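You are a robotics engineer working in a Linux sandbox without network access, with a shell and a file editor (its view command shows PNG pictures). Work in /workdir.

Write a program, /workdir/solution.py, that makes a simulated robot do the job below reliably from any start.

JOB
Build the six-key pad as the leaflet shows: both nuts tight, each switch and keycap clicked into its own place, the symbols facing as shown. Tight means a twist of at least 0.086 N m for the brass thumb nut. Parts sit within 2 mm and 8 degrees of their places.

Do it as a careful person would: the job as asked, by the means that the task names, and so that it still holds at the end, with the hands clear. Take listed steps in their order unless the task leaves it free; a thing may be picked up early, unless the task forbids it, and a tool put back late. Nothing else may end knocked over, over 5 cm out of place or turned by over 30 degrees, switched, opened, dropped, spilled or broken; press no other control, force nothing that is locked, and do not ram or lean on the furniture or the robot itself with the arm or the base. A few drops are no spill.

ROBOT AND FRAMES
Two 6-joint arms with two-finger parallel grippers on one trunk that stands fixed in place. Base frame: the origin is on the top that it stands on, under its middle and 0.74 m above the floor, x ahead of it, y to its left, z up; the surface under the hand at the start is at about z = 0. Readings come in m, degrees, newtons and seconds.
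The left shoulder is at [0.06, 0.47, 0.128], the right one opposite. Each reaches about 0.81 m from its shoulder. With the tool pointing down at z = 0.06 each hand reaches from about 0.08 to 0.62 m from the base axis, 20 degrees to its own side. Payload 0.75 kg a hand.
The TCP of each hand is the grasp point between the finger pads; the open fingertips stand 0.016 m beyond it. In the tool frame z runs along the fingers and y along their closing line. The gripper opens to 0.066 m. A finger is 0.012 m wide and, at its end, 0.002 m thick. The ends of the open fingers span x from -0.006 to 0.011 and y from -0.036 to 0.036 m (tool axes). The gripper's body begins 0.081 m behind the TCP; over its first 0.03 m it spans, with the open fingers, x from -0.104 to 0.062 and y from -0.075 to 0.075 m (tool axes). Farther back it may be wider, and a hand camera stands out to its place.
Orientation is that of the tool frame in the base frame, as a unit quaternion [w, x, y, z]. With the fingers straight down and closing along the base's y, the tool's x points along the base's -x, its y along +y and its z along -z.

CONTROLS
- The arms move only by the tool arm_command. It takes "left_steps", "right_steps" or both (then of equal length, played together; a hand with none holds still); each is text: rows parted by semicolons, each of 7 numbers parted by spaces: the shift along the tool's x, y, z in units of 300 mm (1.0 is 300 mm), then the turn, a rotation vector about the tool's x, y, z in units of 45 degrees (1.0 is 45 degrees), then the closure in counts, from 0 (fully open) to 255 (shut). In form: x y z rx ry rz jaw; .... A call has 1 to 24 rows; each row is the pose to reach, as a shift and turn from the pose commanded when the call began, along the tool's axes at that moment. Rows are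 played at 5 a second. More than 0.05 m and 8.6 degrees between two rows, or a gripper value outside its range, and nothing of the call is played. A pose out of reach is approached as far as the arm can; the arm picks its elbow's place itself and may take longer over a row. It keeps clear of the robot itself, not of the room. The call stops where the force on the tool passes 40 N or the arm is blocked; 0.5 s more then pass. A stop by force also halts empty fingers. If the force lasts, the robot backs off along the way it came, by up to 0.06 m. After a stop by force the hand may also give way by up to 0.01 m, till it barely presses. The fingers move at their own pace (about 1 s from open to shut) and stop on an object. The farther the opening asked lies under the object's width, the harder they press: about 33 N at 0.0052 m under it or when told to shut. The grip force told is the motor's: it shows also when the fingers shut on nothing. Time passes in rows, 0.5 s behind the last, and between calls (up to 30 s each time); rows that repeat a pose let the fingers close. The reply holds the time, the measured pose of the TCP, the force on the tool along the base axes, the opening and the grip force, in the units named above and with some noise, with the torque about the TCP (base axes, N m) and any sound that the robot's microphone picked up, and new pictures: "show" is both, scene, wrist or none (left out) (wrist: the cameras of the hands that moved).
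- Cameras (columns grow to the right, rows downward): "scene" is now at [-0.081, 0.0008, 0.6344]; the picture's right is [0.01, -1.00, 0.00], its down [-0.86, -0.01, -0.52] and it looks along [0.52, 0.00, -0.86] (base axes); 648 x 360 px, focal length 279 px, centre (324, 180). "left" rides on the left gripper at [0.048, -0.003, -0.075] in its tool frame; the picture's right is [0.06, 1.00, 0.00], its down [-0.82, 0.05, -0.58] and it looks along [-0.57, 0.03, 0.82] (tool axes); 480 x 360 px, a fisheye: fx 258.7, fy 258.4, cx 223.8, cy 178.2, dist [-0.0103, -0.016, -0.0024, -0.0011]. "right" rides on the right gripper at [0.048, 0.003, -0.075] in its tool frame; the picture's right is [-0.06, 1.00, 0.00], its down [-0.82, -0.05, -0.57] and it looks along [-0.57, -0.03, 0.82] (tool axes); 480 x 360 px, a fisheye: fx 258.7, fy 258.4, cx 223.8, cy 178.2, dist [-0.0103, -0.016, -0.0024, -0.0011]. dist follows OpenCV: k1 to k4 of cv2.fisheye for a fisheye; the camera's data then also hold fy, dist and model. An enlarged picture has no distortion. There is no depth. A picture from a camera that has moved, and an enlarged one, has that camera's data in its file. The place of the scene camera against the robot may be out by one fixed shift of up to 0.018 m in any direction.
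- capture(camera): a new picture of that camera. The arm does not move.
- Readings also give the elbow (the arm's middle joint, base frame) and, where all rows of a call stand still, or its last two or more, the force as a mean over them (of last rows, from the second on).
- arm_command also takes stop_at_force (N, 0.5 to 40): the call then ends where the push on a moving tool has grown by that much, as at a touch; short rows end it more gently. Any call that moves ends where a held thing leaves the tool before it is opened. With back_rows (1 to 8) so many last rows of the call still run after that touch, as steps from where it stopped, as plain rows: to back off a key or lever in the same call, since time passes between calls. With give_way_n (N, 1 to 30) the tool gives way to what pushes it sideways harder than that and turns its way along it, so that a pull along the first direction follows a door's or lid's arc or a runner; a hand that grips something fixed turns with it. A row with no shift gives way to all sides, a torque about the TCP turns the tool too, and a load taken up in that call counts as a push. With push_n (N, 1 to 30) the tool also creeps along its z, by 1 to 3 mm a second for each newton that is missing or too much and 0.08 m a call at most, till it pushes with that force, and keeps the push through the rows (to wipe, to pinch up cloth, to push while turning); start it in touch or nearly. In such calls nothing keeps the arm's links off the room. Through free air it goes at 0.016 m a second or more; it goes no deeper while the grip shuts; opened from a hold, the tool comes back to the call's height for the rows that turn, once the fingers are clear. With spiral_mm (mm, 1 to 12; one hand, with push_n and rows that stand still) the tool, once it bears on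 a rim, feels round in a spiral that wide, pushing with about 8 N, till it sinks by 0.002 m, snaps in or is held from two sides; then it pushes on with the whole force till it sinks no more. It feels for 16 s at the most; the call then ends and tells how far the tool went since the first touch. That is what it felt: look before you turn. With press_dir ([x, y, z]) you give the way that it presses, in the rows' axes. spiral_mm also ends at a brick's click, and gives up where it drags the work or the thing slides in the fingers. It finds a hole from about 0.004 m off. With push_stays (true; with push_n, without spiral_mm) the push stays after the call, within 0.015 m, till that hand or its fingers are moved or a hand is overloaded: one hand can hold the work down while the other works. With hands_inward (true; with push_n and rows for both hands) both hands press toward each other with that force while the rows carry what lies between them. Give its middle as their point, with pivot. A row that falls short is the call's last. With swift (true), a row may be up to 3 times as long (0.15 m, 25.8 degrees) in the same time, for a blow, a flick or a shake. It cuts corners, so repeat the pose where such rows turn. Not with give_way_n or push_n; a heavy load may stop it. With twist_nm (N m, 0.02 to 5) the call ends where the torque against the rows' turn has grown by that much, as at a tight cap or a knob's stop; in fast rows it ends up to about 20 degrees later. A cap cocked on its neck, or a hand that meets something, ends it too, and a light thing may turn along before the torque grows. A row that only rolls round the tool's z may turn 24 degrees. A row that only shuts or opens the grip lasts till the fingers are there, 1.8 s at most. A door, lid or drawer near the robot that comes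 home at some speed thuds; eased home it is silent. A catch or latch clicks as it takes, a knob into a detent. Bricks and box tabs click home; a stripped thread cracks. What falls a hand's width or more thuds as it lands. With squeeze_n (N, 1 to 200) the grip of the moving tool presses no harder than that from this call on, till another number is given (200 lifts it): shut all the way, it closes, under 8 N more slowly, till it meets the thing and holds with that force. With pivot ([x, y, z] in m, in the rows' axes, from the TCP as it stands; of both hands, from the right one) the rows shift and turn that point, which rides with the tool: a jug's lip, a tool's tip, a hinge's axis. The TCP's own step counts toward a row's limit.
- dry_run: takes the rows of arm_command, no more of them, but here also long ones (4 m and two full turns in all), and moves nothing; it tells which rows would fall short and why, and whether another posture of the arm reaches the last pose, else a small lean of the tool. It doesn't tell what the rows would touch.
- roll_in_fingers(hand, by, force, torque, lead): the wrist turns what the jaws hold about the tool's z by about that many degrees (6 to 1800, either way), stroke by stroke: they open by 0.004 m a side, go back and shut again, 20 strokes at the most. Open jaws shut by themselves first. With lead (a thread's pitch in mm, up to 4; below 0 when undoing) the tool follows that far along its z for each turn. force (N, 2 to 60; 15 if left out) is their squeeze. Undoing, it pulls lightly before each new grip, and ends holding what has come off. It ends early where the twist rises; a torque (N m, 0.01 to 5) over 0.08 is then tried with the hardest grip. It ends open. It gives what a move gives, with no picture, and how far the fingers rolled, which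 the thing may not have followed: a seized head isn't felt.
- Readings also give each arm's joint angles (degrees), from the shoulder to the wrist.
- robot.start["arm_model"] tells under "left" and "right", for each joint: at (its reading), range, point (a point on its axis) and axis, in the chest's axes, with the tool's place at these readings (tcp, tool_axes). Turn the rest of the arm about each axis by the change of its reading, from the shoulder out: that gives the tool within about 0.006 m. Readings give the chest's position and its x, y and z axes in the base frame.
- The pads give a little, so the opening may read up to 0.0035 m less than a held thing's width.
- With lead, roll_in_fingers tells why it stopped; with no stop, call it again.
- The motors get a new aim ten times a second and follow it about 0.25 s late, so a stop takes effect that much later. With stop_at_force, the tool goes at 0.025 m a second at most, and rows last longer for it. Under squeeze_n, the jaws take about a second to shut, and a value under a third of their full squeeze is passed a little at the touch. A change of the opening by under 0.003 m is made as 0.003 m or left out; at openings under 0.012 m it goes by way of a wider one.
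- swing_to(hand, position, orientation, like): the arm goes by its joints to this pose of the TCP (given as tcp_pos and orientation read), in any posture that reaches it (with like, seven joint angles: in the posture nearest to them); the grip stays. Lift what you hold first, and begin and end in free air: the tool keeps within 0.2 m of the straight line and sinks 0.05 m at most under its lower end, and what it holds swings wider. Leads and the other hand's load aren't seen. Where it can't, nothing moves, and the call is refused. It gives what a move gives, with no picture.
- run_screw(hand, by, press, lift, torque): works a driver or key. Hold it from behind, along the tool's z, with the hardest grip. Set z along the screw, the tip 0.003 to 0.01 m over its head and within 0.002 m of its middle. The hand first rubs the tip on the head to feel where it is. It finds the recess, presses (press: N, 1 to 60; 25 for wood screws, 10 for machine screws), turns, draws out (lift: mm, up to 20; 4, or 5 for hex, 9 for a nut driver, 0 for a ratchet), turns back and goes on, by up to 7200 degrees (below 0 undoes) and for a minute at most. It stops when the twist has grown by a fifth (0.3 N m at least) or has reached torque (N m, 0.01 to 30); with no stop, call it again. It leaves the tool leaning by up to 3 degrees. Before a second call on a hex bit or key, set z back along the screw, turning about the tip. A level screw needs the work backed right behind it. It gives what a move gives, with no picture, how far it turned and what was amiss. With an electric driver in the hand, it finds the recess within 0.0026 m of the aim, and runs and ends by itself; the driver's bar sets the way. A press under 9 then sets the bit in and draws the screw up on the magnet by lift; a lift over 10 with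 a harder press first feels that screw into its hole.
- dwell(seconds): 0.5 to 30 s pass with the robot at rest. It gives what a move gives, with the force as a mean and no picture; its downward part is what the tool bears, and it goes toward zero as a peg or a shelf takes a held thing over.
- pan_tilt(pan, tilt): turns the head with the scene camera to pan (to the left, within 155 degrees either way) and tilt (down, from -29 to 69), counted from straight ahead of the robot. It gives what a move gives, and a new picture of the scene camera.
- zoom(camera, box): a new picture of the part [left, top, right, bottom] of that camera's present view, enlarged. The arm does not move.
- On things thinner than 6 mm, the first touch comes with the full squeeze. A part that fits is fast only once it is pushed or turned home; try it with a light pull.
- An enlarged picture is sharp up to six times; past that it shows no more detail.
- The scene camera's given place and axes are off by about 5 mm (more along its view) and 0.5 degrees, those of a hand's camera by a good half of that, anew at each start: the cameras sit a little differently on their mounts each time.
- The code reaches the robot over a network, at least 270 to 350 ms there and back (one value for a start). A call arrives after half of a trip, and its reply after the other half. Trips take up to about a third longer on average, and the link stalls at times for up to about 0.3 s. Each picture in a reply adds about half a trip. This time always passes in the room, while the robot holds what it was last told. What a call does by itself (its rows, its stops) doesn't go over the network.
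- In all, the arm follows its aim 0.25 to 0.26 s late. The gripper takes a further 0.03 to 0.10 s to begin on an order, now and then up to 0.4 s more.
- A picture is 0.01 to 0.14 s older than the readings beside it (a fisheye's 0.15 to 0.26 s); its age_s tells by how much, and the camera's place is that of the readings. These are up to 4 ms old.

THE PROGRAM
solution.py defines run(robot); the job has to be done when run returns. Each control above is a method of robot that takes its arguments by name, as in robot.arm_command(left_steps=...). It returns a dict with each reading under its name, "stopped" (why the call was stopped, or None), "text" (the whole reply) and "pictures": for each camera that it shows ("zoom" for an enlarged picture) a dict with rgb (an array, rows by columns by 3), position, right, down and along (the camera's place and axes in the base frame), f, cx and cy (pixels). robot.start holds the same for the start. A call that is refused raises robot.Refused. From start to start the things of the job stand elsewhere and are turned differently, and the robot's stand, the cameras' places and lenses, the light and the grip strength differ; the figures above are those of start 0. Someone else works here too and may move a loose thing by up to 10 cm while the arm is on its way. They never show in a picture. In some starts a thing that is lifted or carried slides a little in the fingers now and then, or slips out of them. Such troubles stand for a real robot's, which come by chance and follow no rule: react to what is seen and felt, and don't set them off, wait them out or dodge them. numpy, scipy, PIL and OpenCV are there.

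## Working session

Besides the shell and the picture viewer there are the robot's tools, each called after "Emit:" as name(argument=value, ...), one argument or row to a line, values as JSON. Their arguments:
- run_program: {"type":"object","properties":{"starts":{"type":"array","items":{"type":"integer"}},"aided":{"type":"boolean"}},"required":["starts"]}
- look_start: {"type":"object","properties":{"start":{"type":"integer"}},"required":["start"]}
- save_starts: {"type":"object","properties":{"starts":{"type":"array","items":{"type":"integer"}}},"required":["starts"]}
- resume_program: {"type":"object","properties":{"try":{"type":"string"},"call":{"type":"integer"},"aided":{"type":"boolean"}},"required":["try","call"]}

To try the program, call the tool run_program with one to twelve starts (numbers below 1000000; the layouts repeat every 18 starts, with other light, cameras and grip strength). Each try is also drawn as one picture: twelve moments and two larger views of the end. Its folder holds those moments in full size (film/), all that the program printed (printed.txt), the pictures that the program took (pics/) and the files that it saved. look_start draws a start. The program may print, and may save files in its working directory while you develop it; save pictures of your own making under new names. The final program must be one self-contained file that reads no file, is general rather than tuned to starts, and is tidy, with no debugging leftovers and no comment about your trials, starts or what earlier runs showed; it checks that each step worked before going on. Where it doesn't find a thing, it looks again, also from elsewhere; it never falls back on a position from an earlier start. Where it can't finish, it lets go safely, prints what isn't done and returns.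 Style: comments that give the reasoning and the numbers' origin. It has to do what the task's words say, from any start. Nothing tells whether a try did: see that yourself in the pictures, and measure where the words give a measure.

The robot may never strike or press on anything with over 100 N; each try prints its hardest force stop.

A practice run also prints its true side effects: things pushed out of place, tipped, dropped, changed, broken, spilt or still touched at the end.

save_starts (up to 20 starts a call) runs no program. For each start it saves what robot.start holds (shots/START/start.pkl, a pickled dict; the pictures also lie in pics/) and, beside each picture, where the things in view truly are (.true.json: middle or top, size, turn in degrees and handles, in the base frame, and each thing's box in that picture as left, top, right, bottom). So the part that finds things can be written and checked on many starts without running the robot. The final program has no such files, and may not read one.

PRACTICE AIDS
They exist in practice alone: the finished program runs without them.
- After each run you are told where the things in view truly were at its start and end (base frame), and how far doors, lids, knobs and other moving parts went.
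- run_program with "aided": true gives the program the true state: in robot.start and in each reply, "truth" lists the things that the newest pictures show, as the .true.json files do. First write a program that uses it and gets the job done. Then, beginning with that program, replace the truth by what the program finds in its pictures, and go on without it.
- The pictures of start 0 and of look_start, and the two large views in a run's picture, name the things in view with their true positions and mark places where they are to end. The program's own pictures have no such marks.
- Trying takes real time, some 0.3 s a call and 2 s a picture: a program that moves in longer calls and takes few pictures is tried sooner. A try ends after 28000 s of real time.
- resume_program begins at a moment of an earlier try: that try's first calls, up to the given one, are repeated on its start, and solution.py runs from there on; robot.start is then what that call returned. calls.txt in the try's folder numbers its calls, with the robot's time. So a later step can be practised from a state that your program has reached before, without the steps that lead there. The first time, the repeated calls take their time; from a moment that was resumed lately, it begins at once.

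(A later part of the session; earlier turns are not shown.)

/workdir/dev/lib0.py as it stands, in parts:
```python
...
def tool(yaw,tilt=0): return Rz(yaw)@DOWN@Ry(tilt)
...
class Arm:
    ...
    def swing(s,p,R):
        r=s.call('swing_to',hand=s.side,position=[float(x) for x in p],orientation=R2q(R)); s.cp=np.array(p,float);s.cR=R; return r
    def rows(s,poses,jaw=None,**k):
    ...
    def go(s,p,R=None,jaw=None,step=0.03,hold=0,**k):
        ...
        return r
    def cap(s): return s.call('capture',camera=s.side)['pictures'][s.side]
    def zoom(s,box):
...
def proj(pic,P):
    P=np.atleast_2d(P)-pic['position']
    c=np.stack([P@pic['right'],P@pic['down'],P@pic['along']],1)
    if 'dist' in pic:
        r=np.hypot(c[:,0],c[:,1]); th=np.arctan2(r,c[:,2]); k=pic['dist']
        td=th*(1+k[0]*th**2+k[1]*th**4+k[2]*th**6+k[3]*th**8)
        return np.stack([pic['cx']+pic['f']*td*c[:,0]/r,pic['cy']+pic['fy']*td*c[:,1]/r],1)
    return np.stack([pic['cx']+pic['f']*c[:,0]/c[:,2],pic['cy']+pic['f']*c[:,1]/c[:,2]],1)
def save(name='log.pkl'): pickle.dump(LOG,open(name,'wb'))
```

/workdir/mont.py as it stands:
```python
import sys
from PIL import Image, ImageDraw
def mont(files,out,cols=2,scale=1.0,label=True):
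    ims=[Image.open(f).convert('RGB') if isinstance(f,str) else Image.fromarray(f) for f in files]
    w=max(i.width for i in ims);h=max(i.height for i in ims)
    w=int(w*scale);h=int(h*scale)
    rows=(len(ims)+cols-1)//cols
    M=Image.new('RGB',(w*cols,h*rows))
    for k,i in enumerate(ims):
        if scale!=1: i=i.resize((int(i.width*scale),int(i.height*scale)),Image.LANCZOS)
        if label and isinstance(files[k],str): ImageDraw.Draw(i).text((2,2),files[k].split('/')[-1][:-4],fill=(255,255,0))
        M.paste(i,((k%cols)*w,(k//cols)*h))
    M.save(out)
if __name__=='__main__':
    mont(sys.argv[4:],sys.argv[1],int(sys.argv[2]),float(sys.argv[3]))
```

```bash
cd /workdir; cat runs/005_start0/printed.txt | sed 's/  */ /g' | cut -c1-170
```

```text
start cmd [0. 0. 0.] meas [-1.6 -0.5 -1.9] rot [-0.34 0.34 0.23] [47.1, 16.3, 0.0, 98.6, 0.1, 65.7, 46.9] [0.9, 0.3, 1.6]
ax0 cmd [0.5 0. 0. ] meas [-1.3 -0.4 -2.9] rot [-0.34 0.34 0.23] [47.1, 16.4, 0.0, 98.7, 0.1, 65.6, 46.9] [-0.6, 0.3, 2.2]
ax0 cmd [1. 0. 0.] meas [-1.4 -0.5 -3.2] rot [-0.46 0.46 0.23] [47.1, 16.4, 0.0, 98.7, 0.1, 65.6, 46.9] [-1.2, 0.5, 2.5]
ax0 cmd [1.5 0. 0. ] meas [-1.1 -1.1 -3.7] rot [-0.46 0.46 0.23] [47.0, 16.5, 0.0, 98.7, 0.1, 65.6, 46.8] [-1.6, -0.9, 1.7]
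ax0 cmd [2. 0. 0.] meas [-1.1 -1.2 -4.1] rot [-0.46 0.57 0.23] [47.0, 16.5, 0.0, 98.7, 0.1, 65.6, 46.8] [-2.6, -2.3, 0.3]
ax0 cmd [3. 0. 0.] meas [-0.2 -1.8 -4.9] rot [-0.57 0.69 0.11] [46.9, 16.7, 0.0, 98.7, 0.1, 65.6, 46.7] [-2.6, -2.7, 0.1]
ax0 cmd [4. 0. 0.] meas [ 0.9 -1.9 -4.7] rot [-0.69 0.69 0.11] [46.8, 16.9, 0.0, 98.4, 0.1, 65.8, 46.6] [-3.8, -3.6, -0.3]
ax0 cmd [5. 0. 0.] meas [ 1.9 -2.1 -5.5] rot [-0.69 0.8 0.11] [46.6, 17.0, 0.0, 98.2, 0.1, 65.8, 46.4] [-2.9, -2.8, -0.4]
ax0 cmd [6. 0. 0.] meas [ 3. -2.3 -5. ] rot [-0.69 0.69 0.11] [46.5, 17.1, 0.0, 98.1, 0.1, 65.9, 46.3] [-4.3, -3.6, -0.2]
ax0 cmd [5. 0. 0.] meas [ 3.2 -2.2 -4.9] rot [-0.8 0.8 0.11] [46.5, 17.1, 0.0, 98.0, 0.1, 65.9, 46.3] [-2.2, -2.4, 0.6]
ax0 cmd [4. 0. 0.] meas [ 3.2 -2.2 -4.9] rot [-0.8 0.8 0.11] [46.5, 17.1, 0.0, 98.0, 0.1, 66.0, 46.3] [1.0, 0.6, 0.6]
ax0 cmd [3. 0. 0.] meas [ 2.9 -2.4 -5.4] rot [-0.8 0.8 0.11] [46.5, 17.1, 0.0, 98.1, 0.1, 65.9, 46.3] [1.2, 2.3, 0.6]
ax0 cmd [2. 0. 0.] meas [ 2.5 -2.1 -5.5] rot [-0.8 0.8 0.11] [46.6, 17.1, 0.0, 98.2, 0.1, 65.9, 46.4] [0.9, 1.3, 1.0]
ax0 cmd [1. 0. 0.] meas [ 0.7 -2.7 -7.4] rot [-1.03 0.92 0.11] [46.7, 17.1, 0.0, 98.5, 0.1, 65.8, 46.5] [2.4, 3.3, 1.0]
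ax0 cmd [0. 0. 0.] meas [ 0.3 -2.3 -7.5] rot [-0.92 0.92 0.11] [46.8, 17.1, 0.0, 98.5, 0.1, 65.7, 46.6] [2.6, 1.3, 1.6]
ax0 cmd [-1. 0. 0.] meas [-0.8 -2.3 -8.1] rot [-1.03 1.03 0.11] [46.9, 17.1, 0.0, 98.7, 0.1, 65.6, 46.7] [3.2, 2.6, -0.1]
ax0 cmd [-2. 0. 0.] meas [-2.2 -2.9 -9.9] rot [-1.03 1.03 0.11] [47.0, 17.1, 0.0, 99.1, 0.1, 65.3, 46.8] [3.3, 4.5, 0.1]
ax0 cmd [-3. 0. 0.] meas [ -3. -2.7 -10.1] rot [-1.26 1.15 0.11] [47.1, 17.1, 0.0, 99.2, 0.0, 65.3, 46.9] [3.8, 3.8, -0.7]
ax0 cmd [-4. 0. 0.] meas [ -4.9 -2.5 -11.3] rot [-1.26 1.15 0.11] [47.3, 17.1, 0.0, 99.5, 0.0, 65.3, 47.1] [4.2, 4.3, -1.0]
ax0 cmd [-2. 0. 0.] meas [ -5. -2.6 -11.2] rot [-1.26 1.15 0.11] [47.3, 17.0, 0.0, 99.5, 0.0, 65.2, 47.1] [-0.3, 0.9, -1.5]
ax0 cmd [0. 0. 0.] meas [ -4.9 -2.5 -11. ] rot [-1.26 1.26 0.11] [47.3, 17.0, 0.0, 99.5, 0.0, 65.2, 47.1] [0.1, -0.7, -2.0]
ax1 cmd [0. 0.5 0. ] meas [ -4.8 -2.6 -10.7] rot [-1.26 1.15 0.11] [47.3, 17.0, 0.0, 99.4, 0.0, 65.3, 47.1] [-0.7, -0.8, -1.9]
ax1 cmd [0. 1. 0.] meas [ -4.6 -2.5 -10.5] rot [-1.26 1.15 0.11] [47.3, 17.0, 0.0, 99.4, 0.0, 65.3, 47.1] [-0.4, -1.0, -1.0]
ax1 cmd [0. 1.5 0. ] meas [-4. -1.6 -9.8] rot [-1.15 1.03 0.11] [47.3, 17.0, 0.0, 99.2, 0.0, 65.3, 47.1] [-2.0, -1.8, -1.8]
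ax1 cmd [0. 2. 0.] meas [-3.9 -1.5 -9.6] rot [-1.03 1.03 0.11] [47.3, 17.0, 0.0, 99.2, 0.0, 65.3, 47.1] [-2.3, -1.9, -1.8]
ax1 cmd [0. 3. 0.] meas [-3.2 -1. -8.5] rot [-1.03 0.92 0.11] [47.3, 17.0, 0.0, 99.0, 0.0, 65.4, 47.1] [-3.1, -2.9, -1.0]
ax1 cmd [0. 4. 0.] meas [-2.5 -0.3 -7.4] rot [-0.92 0.8 0.11] [47.3, 17.0, 0.0, 98.7, 0.0, 65.5, 47.1] [-3.4, -3.6, -1.6]
ax1 cmd [0. 5. 0.] meas [-2.9 0.5 -7.1] rot [-0.92 0.8 0.11] [47.4, 17.0, 0.0, 98.7, 0.0, 65.5, 47.2] [-2.0, -3.2, 0.4]
ax1 cmd [0. 6. 0.] meas [-2.1 2.3 -5.9] rot [-0.57 0.57 0.11] [47.5, 17.0, 0.0, 98.3, 0.0, 65.5, 47.3] [-3.7, -3.9, -0.4]
ax1 cmd [0. 5. 0.] meas [-2.1 2.4 -5.8] rot [-0.69 0.57 0.11] [47.5, 17.0, 0.0, 98.3, 0.0, 65.6, 47.3] [-1.3, -2.1, 0.2]
ax1 cmd [0. 4. 0.] meas [-2.1 2.5 -5.8] rot [-0.69 0.57 0.11] [47.5, 17.1, 0.0, 98.3, 0.0, 65.6, 47.3] [-0.8, 0.0, -0.1]
ax1 cmd [0. 3. 0.] meas [-2.3 2.2 -6.2] rot [-0.69 0.57 0.11] [47.5, 17.1, 0.0, 98.4, 0.0, 65.5, 47.3] [1.5, 2.2, 1.2]
ax1 cmd [0. 2. 0.] meas [-2.8 1.9 -6.6] rot [-0.69 0.69 0.11] [47.5, 17.1, 0.0, 98.5, 0.0, 65.5, 47.3] [1.3, 1.6, 1.2]
ax1 cmd [0. 1. 0.] meas [-2.2 1.2 -6.8] rot [-0.8 0.69 0.11] [47.4, 17.0, 0.0, 98.5, 0.0, 65.5, 47.2] [0.9, 2.3, 0.0]
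ax1 cmd [0. 0. 0.] meas [-2.9 -0.2 -8. ] rot [-1.03 0.92 0.23] [47.3, 17.0, 0.0, 98.8, 0.0, 65.5, 47.1] [2.4, 3.9, 0.5]
ax1 cmd [ 0. -1. 0.] meas [-2.4 -1.1 -8.2] rot [-1.03 0.92 0.11] [47.2, 17.0, 0.0, 98.9, 0.0, 65.5, 47.0] [2.6, 2.3, 1.1]
ax1 cmd [ 0. -2. 0.] meas [-3.1 -2.2 -9.3] rot [-1.15 1.03 0.23] [47.2, 17.0, 0.0, 99.1, 0.0, 65.4, 47.0] [3.3, 4.0, 0.3]
ax1 cmd [ 0. -3. 0.] meas [-2. -3.6 -9.6] rot [-1.15 1.03 0.11] [47.0, 17.0, 0.0, 99.2, 0.0, 65.3, 46.8] [2.8, 3.3, -0.3]
ax1 cmd [ 0. -4. 0.] meas [ -3.2 -4.7 -10.8] rot [-1.26 1.15 0.11] [46.9, 17.0, 0.0, 99.5, 0.0, 65.3, 46.8] [3.9, 5.1, -0.4]
ax1 cmd [ 0. -2. 0.] meas [ -3.3 -4.8 -10.7] rot [-1.26 1.15 0.11] [46.9, 16.9, 0.0, 99.5, 0.0, 65.3, 46.8] [2.5, 2.0, -1.5]
ax1 cmd [0. 0. 0.] meas [ -3.2 -4.8 -10.6] rot [-1.26 1.15 0.11] [46.9, 16.9, 0.0, 99.5, 0.0, 65.3, 46.8] [-0.8, -1.2, -1.4]
ax2 cmd [0. 0. 0.5] meas [ -3.1 -4.5 -10.3] rot [-1.26 1.03 0.11] [46.9, 16.9, 0.0, 99.5, 0.0, 65.3, 46.8] [-1.0, -1.4, -2.8]
ax2 cmd [0. 0. 1.] meas [ -3.1 -4.5 -10. ] rot [-1.26 1.03 0.11] [46.9, 16.9, 0.0, 99.4, 0.0, 65.3, 46.8] [-0.7, 0.6, -1.8]
ax2 cmd [0. 0. 1.5] meas [-3. -4.4 -9.8] rot [-1.26 1.03 0.11] [46.9, 16.9, 0.0, 99.4, 0.0, 65.3, 46.8] [-0.7, -0.6, -1.9]
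ax2 cmd [0. 0. 2.] meas [-3.3 -4.7 -9.6] rot [-1.26 1.15 0.11] [47.0, 16.9, 0.0, 99.4, 0.0, 65.5, 46.8] [-0.5, -0.3, -1.5]
ax2 cmd [0. 0. 3.] meas [-3. -4.5 -8.5] rot [-1.26 1.15 0.11] [47.0, 16.9, 0.0, 99.2, 0.0, 65.7, 46.8] [-0.1, -1.5, -2.8]
ax2 cmd [0. 0. 4.] meas [-2.6 -4.1 -7.5] rot [-1.26 1.15 0.11] [46.9, 16.8, 0.0, 99.0, 0.0, 65.9, 46.8] [-1.3, -0.8, -2.0]
ax2 cmd [0. 0. 5.] meas [-2.5 -4. -7.2] rot [-1.26 1.15 0.11] [47.0, 16.8, 0.0, 99.0, 0.0, 66.0, 46.8] [-0.8, -0.5, -2.3]
ax2 cmd [0. 0. 6.] meas [-2.8 -4.1 -6.7] rot [-1.26 1.15 0.11] [47.0, 16.8, 0.0, 98.9, 0.0, 66.2, 46.8] [-0.1, -0.9, -3.3]
ax2 cmd [0. 0. 5.] meas [-2.5 -3.8 -6.2] rot [-1.26 1.15 0.11] [47.0, 16.8, 0.0, 98.8, 0.0, 66.2, 46.8] [-0.4, -0.3, -2.1]
ax2 cmd [0. 0. 4.] meas [-2.4 -3.6 -6. ] rot [-1.26 1.15 0.11] [47.0, 16.8, 0.0, 98.7, 0.0, 66.2, 46.8] [-0.2, 0.5, -1.1]
ax2 cmd [0. 0. 3.] meas [-1.8 -3.2 -5.7] rot [-1.15 1.03 0.11] [47.0, 16.8, 0.0, 98.7, 0.0, 66.1, 46.8] [0.1, -0.1, -0.3]
ax2 cmd [0. 0. 2.] meas [-1.4 -2.6 -5.8] rot [-1.03 0.92 0.11] [47.0, 16.8, 0.0, 98.7, 0.0, 65.9, 46.8] [1.9, 1.7, 0.2]
ax2 cmd [0. 0. 1.] meas [-1.1 -2.3 -5.8] rot [-0.92 0.8 0.11] [47.0, 16.7, 0.0, 98.7, 0.0, 65.8, 46.8] [1.7, 0.4, 0.9]
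ax2 cmd [0. 0. 0.] meas [-0.6 -2. -5.5] rot [-0.8 0.69 0.11] [47.0, 16.7, 0.0, 98.7, 0.0, 65.6, 46.8] [2.1, 2.0, 1.1]
ax2 cmd [ 0. 0. -1.] meas [-0.4 -1.8 -5.8] rot [-0.69 0.57 0.11] [47.0, 16.7, 0.0, 98.8, 0.0, 65.4, 46.8] [1.6, 1.1, 0.9]
ax2 cmd [ 0. 0. -2.] meas [-0.1 -1.4 -6. ] rot [-0.57 0.46 0.11] [47.0, 16.7, 0.0, 98.8, 0.0, 65.2, 46.8] [0.9, 1.9, 2.3]
ax2 cmd [ 0. 0. -3.] meas [ 0.1 -1.2 -6.2] rot [-0.46 0.34 0.23] [47.0, 16.8, 0.0, 98.9, 0.0, 65.1, 46.8] [0.4, 0.8, 2.3]
ax2 cmd [ 0. 0. -4.] meas [ 0. -1.2 -6.4] rot [-0.46 0.34 0.23] [47.0, 16.8, 0.0, 98.9, 0.0, 65.0, 46.8] [0.1, -0.7, 1.7]
ax2 cmd [ 0. 0. -2.] meas [-0.1 -1.2 -6.7] rot [-0.46 0.46 0.23] [47.0, 16.8, 0.0, 98.9, 0.0, 65.0, 46.8] [0.7, 1.4, 0.9]
ax2 cmd [0. 0. 0.] meas [-0.2 -1.3 -6.8] rot [-0.57 0.46 0.23] [47.0, 16.8, 0.0, 98.9, 0.0, 65.1, 46.8] [-0.4, 0.5, -0.5]
yaw0.25 cmd [0. 0. 0.] meas [-0.6 -1.7 -6.9] rot [-0.69 0.57 0.23] [47.0, 16.8, 0.0, 99.0, 0.0, 65.2, 46.8] [0.8, 0.2, -0.6]
yaw0.50 cmd [0. 0. 0.] meas [-1.3 -2.4 -7. ] rot [-0.8 0.8 0.34] [47.0, 16.8, 0.0, 99.0, 0.0, 65.4, 46.6] [-0.3, -1.4, -0.9]
yaw0.75 cmd [0. 0. 0.] meas [-1.4 -2.5 -7. ] rot [-0.92 0.8 0.46] [47.0, 16.8, 0.0, 98.9, 0.0, 65.5, 46.6] [0.3, -0.8, 0.2]
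yaw1.00 cmd [0. 0. 0.] meas [-1.4 -2.5 -6.9] rot [-0.92 0.8 0.46] [47.0, 16.8, 0.0, 98.9, 0.0, 65.5, 46.6] [-1.4, -0.6, -0.5]
yaw1.50 cmd [0. 0. 0.] meas [-1.6 -2.6 -7.8] rot [-0.8 0.69 1.03] [47.0, 16.8, 0.0, 99.2, 0.0, 65.2, 45.9] [2.5, 2.2, 0.1]
yaw2.00 cmd [0. 0. 0.] meas [-2.5 -2.8 -7.8] rot [-0.69 0.92 1.95] [47.0, 16.8, 0.0, 99.2, 0.2, 65.3, 44.8] [-1.4, -1.0, -0.2]
yaw3.00 cmd [0. 0. 0.] meas [-2.5 -2.7 -7.7] rot [-0.69 0.92 2.75] [47.0, 16.8, 0.0, 99.2, 0.2, 65.3, 44.0] [0.2, -0.1, 0.4]
yaw2.50 cmd [0. 0. 0.] meas [-1.9 -3.4 -7.7] rot [-1.03 0.8 2.75] [47.0, 16.8, 0.0, 99.2, -0.1, 65.4, 44.2] [-2.4, -2.7, -0.8]
yaw2.00 cmd [0. 0. 0.] meas [-2. -3.1 -7.6] rot [-1.03 0.8 2.18] [47.0, 16.8, 0.0, 99.1, -0.1, 65.4, 44.8] [-0.3, 0.4, -0.1]
yaw1.50 cmd [0. 0. 0.] meas [-1.8 -2.7 -7.6] rot [-0.92 0.69 1.72] [47.0, 16.8, 0.0, 99.1, -0.1, 65.3, 45.3] [0.4, 0.6, 0.1]
yaw1.00 cmd [0. 0. 0.] meas [-2.3 -2.7 -7.6] rot [-0.8 0.92 1.6 ] [47.0, 16.8, 0.0, 99.1, 0.1, 65.4, 45.4] [-1.6, -0.6, -0.8]
yaw0.00 cmd [0. 0. 0.] meas [-2.2 -2.6 -7.5] rot [-0.92 0.8 0. ] [47.0, 16.8, 0.0, 99.1, 0.1, 65.3, 47.0] [1.2, 0.8, 0.8]
yaw-1.00 cmd [0. 0. 0.] meas [-2.2 -2.5 -7.5] rot [-0.8 0.8 -1.03] [47.0, 16.7, 0.0, 99.1, 0.1, 65.3, 47.9] [1.7, 2.1, -0.1]
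yaw-2.00 cmd [0. 0. 0.] meas [-2. -2.4 -7.5] rot [-0.8 0.69 -1.83] [47.0, 16.7, 0.0, 99.2, 0.1, 65.2, 48.7] [2.2, 2.3, -0.9]
yaw-1.00 cmd [0. 0. 0.] meas [-1.9 -2.3 -7.6] rot [-0.69 0.69 -1.49] [47.0, 16.7, 0.0, 99.2, 0.1, 65.1, 48.4] [2.0, 3.1, 0.0]
yaw0.00 cmd [0. 0. 0.] meas [-3.1 -3.2 -7.6] rot [-1.03 1.03 -0.23] [47.0, 16.7, 0.0, 99.2, 0.1, 65.6, 47.1] [-1.1, -0.9, -1.2]
71.05877041816711
```

```bash
cd /workdir
cat > dev/vis0.py <<'EOF'
import numpy as np, cv2, pickle
from scipy.spatial import ConvexHull
from scipy.spatial.transform import Rotation as Rot
from scipy.optimize import least_squares
np.set_printoptions(precision=3,suppress=True,linewidth=200)
MM=1e-3
def T_(R=None,p=None):
    T=np.eye(4)
    if R is not None: T[:3,:3]=R
    if p is not None: T[:3,3]=p
    return T
def inv(T): return T_(T[:3,:3].T,-T[:3,:3].T@T[:3,3])
def app(T,P): return np.asarray(P)@T[:3,:3].T+T[:3,3]
def rot(axis,d): return Rot.from_euler(axis,d,degrees=True).as_matrix()
def exp(x): return T_(Rot.from_rotvec(x[3:]).as_matrix(),x[:3])
def log(T): return np.r_[T[:3,3],Rot.from_matrix(T[:3,:3]).as_rotvec()]
def show(T): x=log(T); return np.r_[x[:3]*1000,np.degrees(x[3:])]
def q2R(q): return Rot.from_quat([q[1],q[2],q[3],q[0]]).as_matrix()
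class Pic:
    def __init__(s,d):
        s.d=d; s.rgb=d['rgb']; R=np.stack([d['right'],d['down'],d['along']],1); u,_,v=np.linalg.svd(R)
        s.T=T_(u@v,d['position']); s.f=d['f'];s.fy=d.get('fy',s.f);s.c=np.array([d['cx'],d['cy']])-0.5;s.k=d.get('dist')
        s.h,s.w=s.rgb.shape[:2]; s.img=cv2.GaussianBlur(np.sqrt(s.rgb.astype(np.float32)+8)*8,(0,0),1.0)
    def px(s,C):
        if s.k is None: return C[:,:2]/C[:,2:]*s.f+s.c
        r=np.hypot(C[:,0],C[:,1])+1e-12; th=np.arctan2(r,C[:,2]);k=s.k
        td=th*(1+k[0]*th**2+k[1]*th**4+k[2]*th**6+k[3]*th**8)
        return C[:,:2]*(td/r)[:,None]*[s.f,s.fy]+s.c
    def ray(s,uv):
        m=(np.atleast_2d(uv)-s.c)/[s.f,s.fy]
        if s.k is None: v=np.c_[m,np.ones(len(m))]; return v/np.linalg.norm(v,axis=1)[:,None]
        td=np.linalg.norm(m,axis=1)+1e-12;th=td.copy();k=s.k
        for _ in range(6): th=td/(1+k[0]*th**2+k[1]*th**4+k[2]*th**6+k[3]*th**8)
        return np.c_[m*(np.sin(th)/td)[:,None],np.cos(th)]
def rect(w,d,z,x=0,y=0): return np.array([[x+w/2,y+d/2,z],[x-w/2,y+d/2,z],[x-w/2,y-d/2,z],[x+w/2,y-d/2,z]])
def ring(r,z,x=0,y=0,n=24,ph=0):
    a=np.arange(n)*2*np.pi/n+np.radians(ph); return np.c_[x+r*np.cos(a),y+r*np.sin(a),np.full(n,z)]
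class Shape:
    """mm in, m out"""
    def __init__(s): s.e=[];s.solids=[]
    def line(s,a,b,n1=None,n2=None): s.e.append(np.r_[np.array(a)*MM,np.array(b)*MM,np.zeros(3) if n1 is None else n1,np.zeros(3) if n2 is None else n2]); return s
    def loop(s,P):
        for a,b in zip(P,np.roll(P,-1,0)): s.line(a,b)
        return s
    def solid(s,P):
        s.solids.append(np.unique(ConvexHull(np.array(P)*MM).equations.round(7),axis=0)); return s
    def loft(s,lo,hi,smooth=False,bottom=True,top=True):
        s.solid(np.r_[lo,hi])
        if bottom: s.loop(lo)
        if top: s.loop(hi)
        n=np.cross(np.roll(lo,-1,0)-lo,hi-lo); n/=np.linalg.norm(n,axis=1)[:,None]
        for i in range(len(lo)):
            if smooth: s.line(lo[i],hi[i],n[i-1],n[i])
            else: s.line(lo[i],hi[i])
        return s
    @property
    def E(s): return np.array(s.e)
def hidden(P,eye,solids,margin=-0.06e-3):
    out=np.zeros(len(P),bool); D=eye-P
    for eq in solids:
        a=P@eq[:,:3].T+eq[:,3]-margin; b=D@eq[:,:3].T
        b=np.where(np.abs(b)<1e-12,1e-12,b); t=-a/b
        t0=np.where(b<0,t,-np.inf).max(1).clip(0); t1=np.where(b>0,t,np.inf).min(1).clip(None,1)
        out|=t0<t1
    return out
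def samples(pic,sh,C,step=5):
    """C: model->camera. returns edge idx, t"""
    E=sh.E; eye=inv(C)[:3,3]
    v=eye-E[:,:3]; ok=(np.abs(E[:,6:9]).sum(1)==0)|((E[:,6:9]*v).sum(1)*(E[:,9:12]*v).sum(1)<0)
    A=app(C,E[:,:3]);B=app(C,E[:,3:6])
    L=np.linalg.norm(pic.px(A)-pic.px(B),axis=1).clip(0,2000)
    n=np.where(ok&(L>1),np.maximum(1,np.round(L/step)),0).astype(int)
    idx=np.repeat(np.arange(len(E)),n); t=np.concatenate([(np.arange(k)+.5)/k for k in n if k])
    P=E[idx,:3]+(E[idx,3:6]-E[idx,:3])*t[:,None]
    X=app(C,P);uv=pic.px(X)
    k=~hidden(P,eye,sh.solids)&(X[:,2]>0.01)&(uv[:,0]>3)&(uv[:,1]>3)&(uv[:,0]<pic.w-4)&(uv[:,1]<pic.h-4)
    return idx[k],t[k]
def points(sh,idx,t):
    E=sh.E; d=E[idx,3:6]-E[idx,:3]; return E[idx,:3]+d*t[:,None], d/np.linalg.norm(d,axis=1)[:,None]
def search(pic,P,D,C,r):
    X=app(C,P);uv=pic.px(X);tg=pic.px(app(C,P+D*1e-4))-uv;tg/=np.linalg.norm(tg,axis=1)[:,None]+1e-12
    n=np.c_[-tg[:,1],tg[:,0]]; o=np.arange(-r-1,r+1.01,0.5)
    pr=0
    for a in (-1.5,0,1.5):
        q=(uv[:,None]+n[:,None]*o[None,:,None]+tg[:,None]*a).astype(np.float32)
        pr=pr+cv2.remap(pic.img,q[...,0],q[...,1],cv2.INTER_LINEAR,borderMode=cv2.BORDER_REPLICATE)/3
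    g=np.linalg.norm(pr[:,2:]-pr[:,:-2],axis=2); o=o[1:-1]
    m=g[:,1:-1]; pk=(m>=g[:,:-2])&(m>=g[:,2:])
    sc=np.where(pk,m/(m+3)*np.exp(-0.5*(o[1:-1]/(0.8*r))**2),0)
    j=sc.argmax(1)+1; i=np.arange(len(P))
    a,b,c=g[i,j-1],g[i,j],g[i,j+1]; off=o[j]+0.5*np.clip(0.5*(a-c)/np.minimum(a-2*b+c,-1e-6),-1,1)
    w=np.where(sc.max(1)>0,(b/(b+2))**2*(b>0.8),0)
    return uv,n,off,w
def fit(pic,sh,C,radii=(12,8,5,3,2),prior=(0.02,0.02,0.02,.2,.2,.2),mask=None):
    C0=C.copy()
    for r in radii:
        idx,t=samples(pic,sh,C); P,D=points(sh,idx,t)
        uv,n,off,w=search(pic,P,D,C,r); tgt=uv+n*off[:,None]
        if mask is not None: w=w*mask(uv)
        for it in range(5):
            u=pic.px(app(C,P)); res=((tgt-u)*n).sum(1)
            J=np.stack([((pic.px(app(C@exp(np.eye(6)[k]*1e-6),P))-u)*n).sum(1)/1e-6 for k in range(6)],1)
            ww=w/(1+(res/(r*(0.5 if it<2 else 0.2)))**2)
            L=np.diag(1/np.array(prior)**2)*10
            C=C@exp(np.linalg.solve(J.T@(J*ww[:,None])+L,J.T@(res*ww)-L@log(inv(C0)@C)))
    return C,dict(idx=idx,t=t,tgt=tgt,n=n,w=w,res=res,q=float(np.mean((np.abs(res)<1)&(w>0.15))))
def draw(pic,sh,C,img=None,col=(255,0,255),k=1):
    img=cv2.resize(pic.rgb,None,fx=k,fy=k,interpolation=cv2.INTER_CUBIC) if img is None else img
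    idx,t=samples(pic,sh,C,3); P,_=points(sh,idx,t)
    for u in (pic.px(app(C,P))+.5)*k-.5: cv2.circle(img,(int(round(u[0]*16)),int(round(u[1]*16))),6,col,-1,cv2.LINE_AA,4)
    return img
def bundle(views,make,par,free,rounds=(4,3,2),mask=None):
    """views: list of [pic,C]; refines par[free] and the poses"""
    for r in rounds:
        sh=make(**par); obs=[]
        for v in views:
            v[1],o=fit(v[0],sh,v[1],radii=(r,r),mask=mask); obs.append(o)
        def f(x):
            p=dict(par);p.update(zip(free,x[:len(free)]));s=make(**p);out=[]
            for i,(v,o) in enumerate(zip(views,obs)):
                P,_=points(s,o['idx'],o['t']);C=v[1]@exp(x[len(free)+6*i:][:6]*1e-3)
                out.append(((o['tgt']-v[0].px(app(C,P)))*o['n']).sum(1)*np.sqrt(o['w']))
            return np.concatenate(out+[(x[:len(free)]-[par[k] for k in free])*0.5])
        x=least_squares(f,np.r_[[par[k] for k in free],np.zeros(6*len(views))],loss='cauchy',f_scale=r*0.25,max_nfev=12,diff_step=None).x
        par=dict(par);par.update(zip(free,x[:len(free)]))
        for i,v in enumerate(views): v[1]=v[1]@exp(x[len(free)+6*i:][:6]*1e-3)
    print({k:round(float(par[k]),2) for k in free},[round(o['q'],2) for o in obs])
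    return par
def zooms(run):
    L=pickle.load(open(f'/workdir/runs/{run}/log.pkl','rb')); out=[];last=None
    for n,k,r in L:
        if 'left_tcp_pos' in r: last=r
        if n=='zoom': p=Pic(r['pictures']['zoom']);p.last=last;p.side=k['camera'];out.append(p)
    return out
def grid(imgs,out,cols=3):
    h=max(i.shape[0] for i in imgs);w=max(i.shape[1] for i in imgs);M=np.zeros((h*((len(imgs)+cols-1)//cols),w*cols,3),np.uint8)
    for k,i in enumerate(imgs): M[k//cols*h:k//cols*h+i.shape[0],k%cols*w:k%cols*w+i.shape[1]]=i
    cv2.imwrite(out,M[...,::-1])
EOF
cat > dev/a1.py <<'EOF'
from vis0 import *
def plate(L=170,W=32,H=3.4,hole=14.4,pitch=19.05,sx=76,sr=2.25):
    s=Shape().loft(rect(L,W,-H),rect(L,W,0))
    for i in range(6): s.loop(rect(hole,hole,0,(i-2.5)*pitch))
    for x in (-sx,sx): s.loop(ring(sr,0,x,n=12))
    return s
Z=zooms('004_start0')[:3]
W=T_(rot('z',-98),[0.341,-0.168,0.019])
par=dict(L=170,W=32,H=5,hole=14.4,pitch=19.05,sx=76,sr=2.25)
views=[]
for p in Z:
    C=inv(p.T)@W
    C,o=fit(p,plate(**par),C,radii=(30,30,20,20,12,12,8,5,3,2) if p.f>600 else (12,12,8,8,5,3,2)); views.append([p,C]); print(o['q'],show(p.T@C@inv(W)@T_(p=W[:3,3]))-np.r_[W[:3,3]*1000,0,0,0])
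par=bundle(views,plate,par,['W','H','hole','pitch','sx','sr'])
for p,C in views: print(show(p.T@C@inv(W)@T_(p=W[:3,3]))-np.r_[W[:3,3]*1000,0,0,0])
grid([draw(p,plate(**par),C) for p,C in views],'/tmp/a.png')
EOF
cd dev; time python3 a1.py
```

```text
0.7390243902439024 [ 0.928  2.999 -0.688  1.041 -2.118  0.292]
0.7833622183708839 [-0.508 -1.806 -0.534  0.996 -1.226  0.274]
0.780040733197556 [ 0.823  1.501 -0.481  1.26  -0.522  0.277]
{'W': 32.06, 'H': 5.12, 'hole': 14.24, 'pitch': 19.0, 'sx': 74.97, 'sr': 2.11} [0.77, 0.79, 0.82]
[ 0.879  3.022 -0.464  1.046 -1.777  0.272]
[-0.503 -1.861 -0.53   1.094 -1.027  0.301]
[ 0.722  1.391 -0.413  1.183 -2.423  0.253]
real	0m2.239s
user	0m2.768s
sys	0m0.232s
```

View /tmp/a.png

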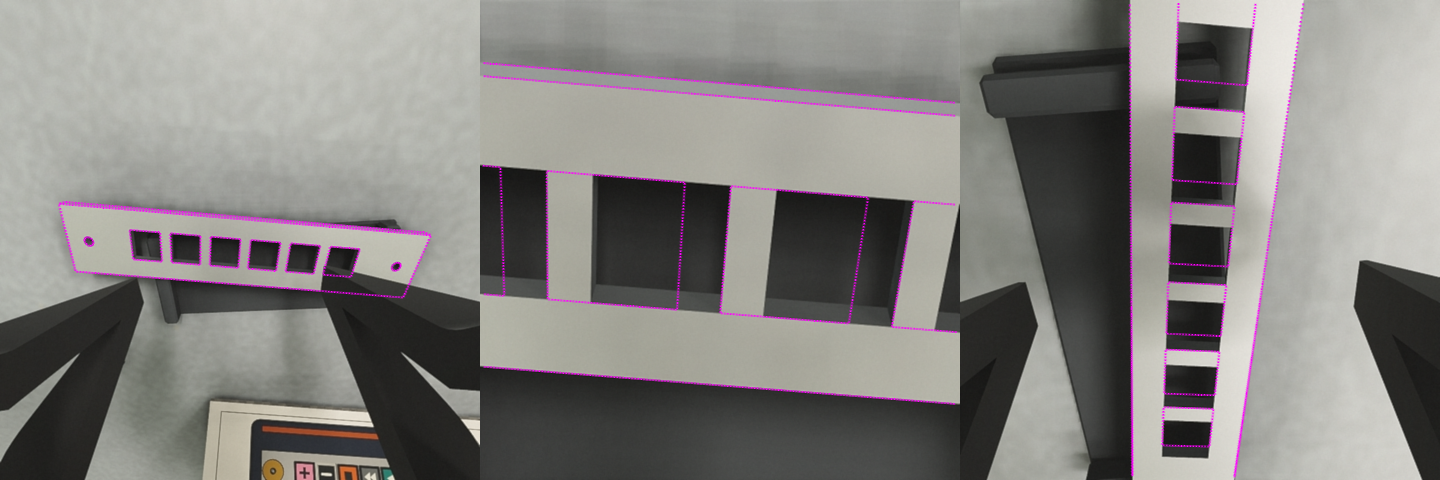

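```bash
cd /workdir/dev; cat >> vis0.py <<'EOF'
def coarse(pic,sh,C,reach,blur=1.5):
    """best image shift of the model's edges, up to reach px"""
    k=max(1,int(reach/20)); im=cv2.GaussianBlur(pic.img,(0,0),blur*k*0.7)
    gx=cv2.Sobel(im,-1,1,0)/8*k;gy=cv2.Sobel(im,-1,0,1)/8*k
    idx,t=samples(pic,sh,C,6); P,D=points(sh,idx,t)
    X=app(C,P);uv=pic.px(X);tg=pic.px(app(C,P+D*1e-4))-uv;tg/=np.linalg.norm(tg,axis=1)[:,None]+1e-12
    o=np.arange(-reach,reach+1,k);S=np.zeros((len(o),len(o)))
    for u,n in zip(uv,np.c_[-tg[:,1],tg[:,0]]):
        xs=np.clip(np.round(u[0]+o).astype(int),0,pic.w-1);ys=np.clip(np.round(u[1]+o).astype(int),0,pic.h-1)
        g=np.linalg.norm(gx[np.ix_(ys,xs)]*n[0]+gy[np.ix_(ys,xs)]*n[1],axis=2); S+=g/(g+2)
    j,i=np.unravel_index(S.argmax(),S.shape); c=X.mean(0); v=pic.ray(pic.px(c[None])+[o[i],o[j]])[0]
    a=np.cross(c/np.linalg.norm(c),v)
    return T_(Rot.from_rotvec(a).as_matrix())@C
EOF
cat > a1.py <<'EOF'
from vis0 import *
def plate(L=170,W=32,H=5,hole=14.25,pitch=19.05,sx=75,sr=2.15):
    s=Shape().loft(rect(L,W,-H),rect(L,W,0))
    for i in range(6): s.loop(rect(hole,hole,0,(i-2.5)*pitch))
    for x in (-sx,sx): s.loop(ring(sr,0,x,n=12))
    return s
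Z=zooms('004_start0')[:3]+zooms('005_start0')
W=T_(rot('z',-98),[0.341,-0.168,0.019])
par=dict(L=170,W=32,H=5,hole=14.25,pitch=19.05,sx=75,sr=2.15)
views=[]
for p in Z:
    C=coarse(p,plate(),inv(p.T)@W,int(p.f*0.06))
    C,o=fit(p,plate(**par),C,radii=(8,5,3,2)); views.append([p,C])
par=bundle(views[:6],plate,par,['W','H','hole','pitch','sx','sr'])
for p,C in views:
    C,o=fit(p,plate(**par),C,radii=(2,2))
    true=W@inv(C); l=p.last; tool=T_(q2R(l['right_orientation']),l['right_tcp_pos'])
    tt=true@inv(p.T)@tool
    print('%.2f'%o['q'],(tt[:3,3]-tool[:3,3])*1000,Rot.from_matrix(tt[:3,:3]@tool[:3,:3].T).as_rotvec(degrees=True),l['right_joint angles'], show(inv(tool)@p.T)[:3])
EOF
time python3 a1.py
```

```text
{'W': 32.08, 'H': 5.04, 'hole': 14.24, 'pitch': 19.0, 'sx': 74.98, 'sr': 2.13} [0.77, 1.0, 0.82, 0.79, 0.76, 0.75]
0.77 [ 0.663 -1.948  0.552] [-1.069  1.578 -0.272] [47.0, 16.0, 0.0, 98.6, 0.1, 65.8, 46.9] [ 47.761   2.993 -76.627]
1.00 [ 0.522 -2.132  0.49 ] [-1.065  0.986 -0.286] [47.0, 17.6, 0.0, 100.0, 0.1, 63.0, 46.9] [ 47.861   3.439 -76.636]
0.82 [ 0.871 -0.623  0.546] [-1.183  2.429 -0.253] [47.0, 17.6, 0.0, 100.1, -0.2, 62.9, -42.8] [ 46.866   2.694 -76.429]
0.79 [ 0.739 -2.032  0.785] [-1.022  1.673 -0.312] [46.9, 16.7, 0.0, 98.7, 0.1, 65.6, 46.7] [ 47.711   3.429 -76.271]
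0.75 [ 0.769 -2.124  0.434] [-1.017  1.781 -0.291] [46.5, 17.1, 0.0, 98.1, 0.1, 65.9, 46.3] [ 47.518   3.468 -76.882]
0.75 [ 0.807 -2.309  0.424] [-0.991  1.792 -0.272] [46.5, 17.1, 0.0, 98.1, 0.1, 65.9, 46.3] [ 47.77    3.417 -76.693]
0.78 [ 0.802 -1.86   0.665] [-0.984  1.668 -0.282] [46.8, 17.1, 0.0, 98.5, 0.1, 65.7, 46.6] [ 47.921   2.867 -76.398]
0.81 [ 0.847 -2.109  0.678] [-1.003  1.754 -0.292] [47.3, 17.1, 0.0, 99.5, 0.0, 65.3, 47.1] [ 47.835   3.296 -76.749]
0.81 [ 0.897 -2.078  0.719] [-1.016  1.744 -0.301] [47.3, 17.0, 0.0, 99.5, 0.0, 65.2, 47.1] [ 47.989   3.298 -76.653]
0.82 [ 1.098 -2.201  0.597] [-1.004  1.766 -0.3  ] [47.3, 17.0, 0.0, 99.0, 0.0, 65.4, 47.1] [ 48.026   3.406 -76.814]
0.83 [ 1.106 -1.97   0.847] [-1.022  1.779 -0.304] [47.5, 17.0, 0.0, 98.3, 0.0, 65.5, 47.3] [ 47.961   3.326 -76.661]
0.83 [ 1.095 -1.963  0.891] [-1.031  1.793 -0.31 ] [47.5, 17.1, 0.0, 98.4, 0.0, 65.5, 47.3] [ 47.86    3.175 -76.468]
0.82 [ 0.88  -2.422  0.62 ] [-0.995  1.764 -0.289] [47.3, 17.0, 0.0, 98.8, 0.0, 65.5, 47.1] [ 47.717   3.401 -76.718]
0.81 [ 1.008 -1.885  0.645] [-0.992  1.792 -0.297] [46.9, 17.0, 0.0, 99.5, 0.0, 65.3, 46.8] [ 47.836   3.096 -76.744]
0.79 [ 0.885 -1.903  0.709] [-0.99   1.751 -0.302] [46.9, 16.9, 0.0, 99.5, 0.0, 65.3, 46.8] [ 47.735   3.196 -76.749]
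0.79 [ 0.999 -2.157  0.856] [-1.011  1.784 -0.312] [47.0, 16.9, 0.0, 99.2, 0.0, 65.7, 46.8] [ 47.731   3.6   -76.557]
0.78 [ 0.979 -2.238  0.428] [-1.019  1.714 -0.308] [47.0, 16.8, 0.0, 98.9, 0.0, 66.2, 46.8] [ 47.547   3.682 -77.363]
0.79 [ 0.851 -2.124  0.555] [-1.014  1.743 -0.286] [47.0, 16.8, 0.0, 98.7, 0.0, 66.1, 46.8] [ 47.782   3.35  -76.834]
0.79 [ 0.744 -2.178  0.46 ] [-1.028  1.704 -0.3  ] [47.0, 16.7, 0.0, 98.7, 0.0, 65.6, 46.8] [ 47.816   3.418 -76.686]
0.80 [ 0.883 -2.232  0.526] [-1.015  1.677 -0.272] [47.0, 16.8, 0.0, 98.9, 0.0, 65.0, 46.8] [ 47.746   3.575 -76.745]
0.80 [ 0.864 -2.2    0.55 ] [-1.022  1.636 -0.276] [47.0, 16.8, 0.0, 98.9, 0.0, 65.1, 46.8] [ 47.901   3.321 -76.755]
0.80 [ 0.868 -2.011  0.658] [-1.017  1.762 -0.285] [47.0, 16.8, 0.0, 99.2, 0.0, 65.2, 45.9] [ 47.663   3.174 -76.579]
0.78 [ 0.796 -1.994  0.661] [-1.046  1.744 -0.298] [47.0, 16.8, 0.0, 99.2, 0.2, 65.3, 44.0] [ 47.498   3.43  -76.582]
0.80 [ 0.933 -2.08   0.724] [-1.02   1.78  -0.285] [47.0, 16.8, 0.0, 99.1, -0.1, 65.3, 45.3] [ 47.629   3.187 -76.583]
0.81 [ 0.992 -2.336  0.656] [-1.     1.789 -0.314] [47.0, 16.8, 0.0, 99.1, 0.1, 65.3, 47.0] [ 47.778   3.568 -76.706]
0.81 [ 0.984 -2.324  0.727] [-1.009  1.727 -0.295] [47.0, 16.7, 0.0, 99.2, 0.1, 65.2, 48.7] [ 47.779   3.612 -76.602]
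0.80 [ 1.101 -2.128  0.834] [-0.982  1.818 -0.297] [47.0, 16.7, 0.0, 99.2, 0.1, 65.6, 47.1] [ 47.802   3.225 -76.624]
real	0m4.147s
user	0m5.267s
sys	0m0.287s
```

```bash
cd /workdir/dev; cat >> vis0.py <<'EOF'
import json
from PIL import Image
def load(run,name):
    d=json.load(open(f'/workdir/runs/{run}/pics/{name}.json')); d={k:(np.array(v) if isinstance(v,list) else v) for k,v in d.items()}
    d['rgb']=np.array(Image.open(f'/workdir/runs/{run}/pics/{name}.png').convert('RGB')); return Pic(d)
EOF
cat > a2.py <<'EOF'
from vis0 import *
def switch(pz=-8.3,pr0=1.2,pr1=1.9,bz=-5,bw=11.6,cz=-3,w=13.9,fw=15.6,fz=1,t0=15,t1=12.6,tz=6.6,sz=10.2,sl=4,st=1.2):
    s=Shape().loft(ring(pr0,pz,n=16),ring(pr1,bz,n=16),smooth=True)
    s.loft(rect(bw,bw,bz),rect(w,w,cz)).loft(rect(w,w,cz),rect(w,w,0),bottom=False,top=False)
    s.loft(rect(fw,fw,0),rect(fw,fw,fz)).loft(rect(t0,t0,fz),rect(t1,t1,tz),bottom=False)
    s.loft(rect(sl,st,tz),rect(sl,st,sz),bottom=False).loft(rect(st,sl,tz),rect(st,sl,sz),bottom=False)
    return s
par=dict(pz=-8.3,pr0=1.2,pr1=1.9,bz=-5,bw=11.6,cz=-3,w=13.9,fw=15.6,fz=1,t0=15,t1=12.6,tz=6.6,sz=10.2,sl=4,st=1.2)
Z=zooms('004_start0')[-3:]+[load('003_start0',n) for n in ('006_zoom','011_zoom','016_zoom')]
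views=[]
for i,p in enumerate(Z):
    c,y=([0.386,0.179,0.008],-36) if i<3 else ([0.275,-0.035,0.008],92)
    best=None
    for dy in (0,90,180,270):
        W=T_(rot('z',y+dy)@rot('y',101),c)
        C=coarse(p,switch(),inv(p.T)@W,int(p.f*0.05))
        C,o=fit(p,switch(),C,radii=(12,8,5,3,3))
        if best is None or o['q']>best[0]: best=(o['q'],C,dy)
    print(best[0],best[2]); views.append([p,best[1]])
par=bundle(views,switch,par,[k for k in par if k!='w'],rounds=(6,4,3,2))
for p,C in views: W=p.T@C; print(W[:3,3]*1000,np.degrees(np.arccos(W[2,2])),W[2,:3])
grid([draw(p,switch(**par),C,col=(0,255,255)) for p,C in views],'/tmp/a.png')
EOF
time python3 a2.py
```

```text
0.34754797441364604 0
0.4699570815450644 0
0.47689075630252103 0
0.6372881355932203 0
0.5387323943661971 0
0.4928571428571429 0
{'pz': -7.88, 'pr0': 1.25, 'pr1': 1.82, 'bz': -4.9, 'bw': 12.17, 'cz': -3.04, 'fw': 15.4, 'fz': 1.13, 't0': 14.58, 't1': 13.37, 'tz': 6.7, 'sz': 10.99, 'sl': 3.7, 'st': 1.41} [0.91, 0.91, 0.87, 0.79, 0.83, 0.72]
[381.768 181.151  14.556] 101.35822928941052 [-0.98  -0.032 -0.197]
[385.246 179.232  14.767] 101.00122590198715 [-0.981 -0.023 -0.191]
[379.577 177.364  14.981] 100.93791007508959 [-0.981 -0.036 -0.19 ]
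[273.616 -32.986   6.996] 99.98537383103408 [-0.985 -0.015 -0.173]
[274.634 -29.783   6.983] 99.78281817014401 [-0.985 -0.02  -0.17 ]
[270.428 -32.077   6.453] 99.8202248199951 [-0.985 -0.011 -0.171]
real	0m8.504s
user	0m11.665s
sys	0m0.078s
```

View /tmp/a.png

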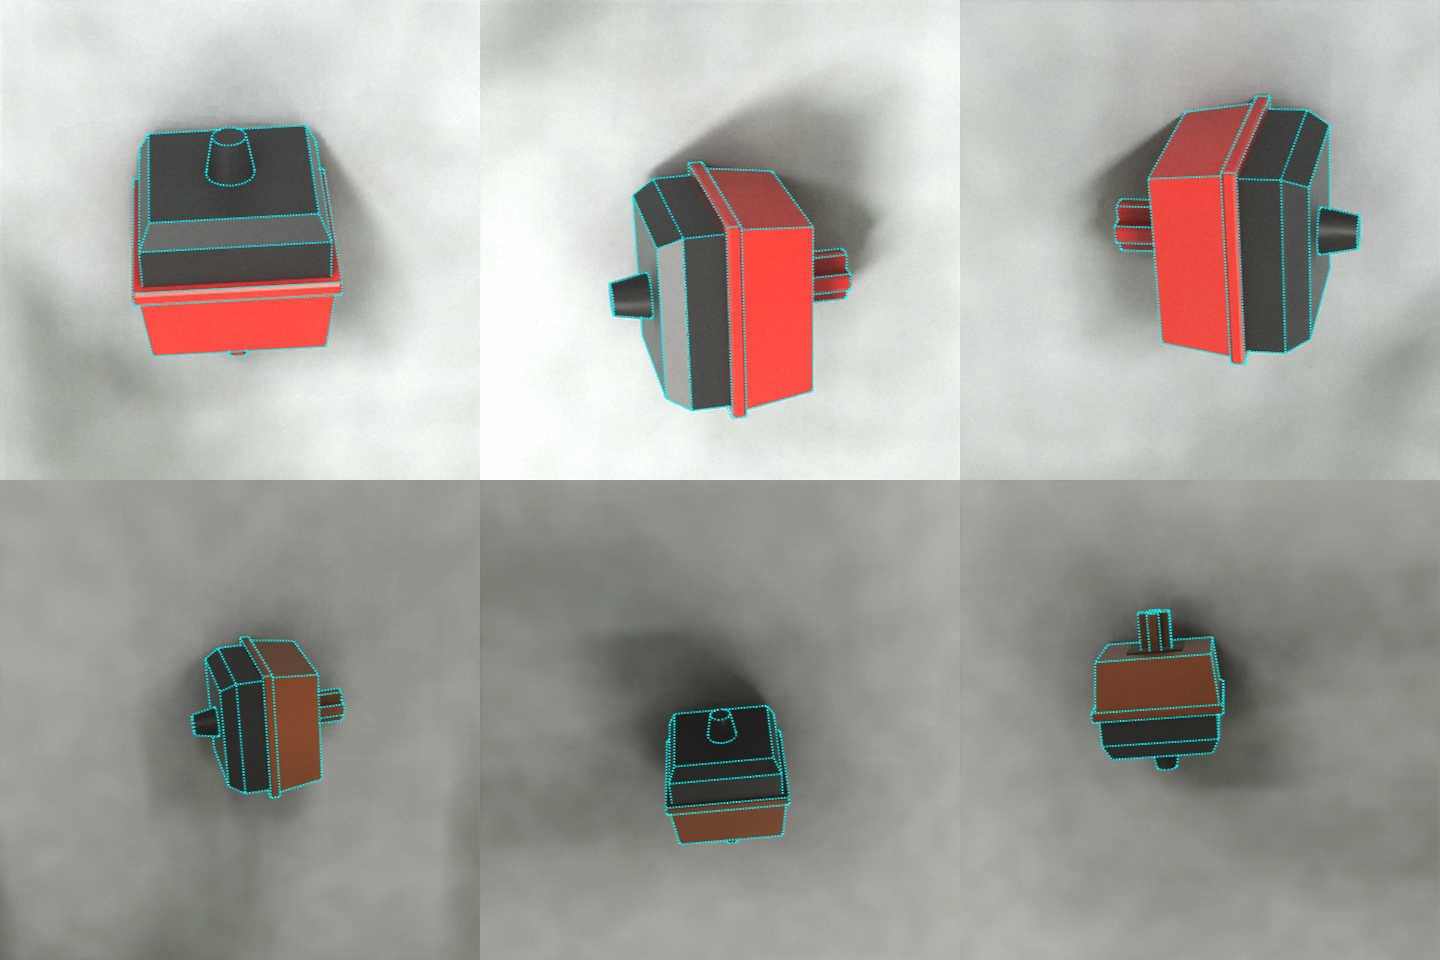

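```bash
cd /workdir
cat > solution.py <<'EOF'
import sys; sys.path.insert(0,'/workdir/dev')
from lib0 import *
def run(robot):
    R=Arm(robot,'right');L=Arm(robot,'left')
    robot.capture(camera='scene')
    def look(A,P,yaw,h,w=80,tilt=0):
        P=np.array(P); Rt=tool(yaw,tilt)
        A.go(P+[0,0,0.07],Rt)
        A.go(P-Rt[:,2]*h,Rt,hold=2)
        pic=A.cap(); u=proj(pic,P)[0]
        z=A.zoom([u[0]-w/2,u[1]-w/2,u[0]+w/2,u[1]+w/2])
    L.swing([0.3,0.45,0.25],tool(0))
    robot.capture(camera='scene')
    R.swing([0.3,-0.1,0.15],tool(0))
    for j in (0,128,200,255):
        R.go(R.cp,jaw=j,hold=6); R.cap(); R.zoom([44,0,404,360]);R.zoom([124,50,324,250]); print(R.last['right_finger_gap'])
    R.zoom([184,90,264,170])
    R.go(R.cp,jaw=0,hold=4)
    look(R,[0.34,0.0,0.008],0,0.035);look(R,[0.34,0.0,0.008],70,0.035,tilt=-20)
    look(R,[0.25,0.01,0.015],0,0.09,w=300)
    look(R,[0.25,-0.065,0.02],0,0.04,w=120,tilt=-25)
    look(R,[0.25,-0.065,0.02],90,0.04,w=120,tilt=-25)
    look(R,[0.25,0.01,0.015],180,0.09,w=300,tilt=-15)
    look(R,[0.14,-0.31,0.008],0,0.035)
    look(R,[0.11,-0.06,0.008],0,0.035)
    look(R,[0.41,-0.29,0.008],0,0.035)
    R.go([0.3,-0.2,0.2])
    R.swing([0.3,-0.45,0.25],tool(0))
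    robot.capture(camera='scene')
    robot.pan_tilt(pan=0,tilt=62)
    save()
EOF
```

```text
(no output)
```

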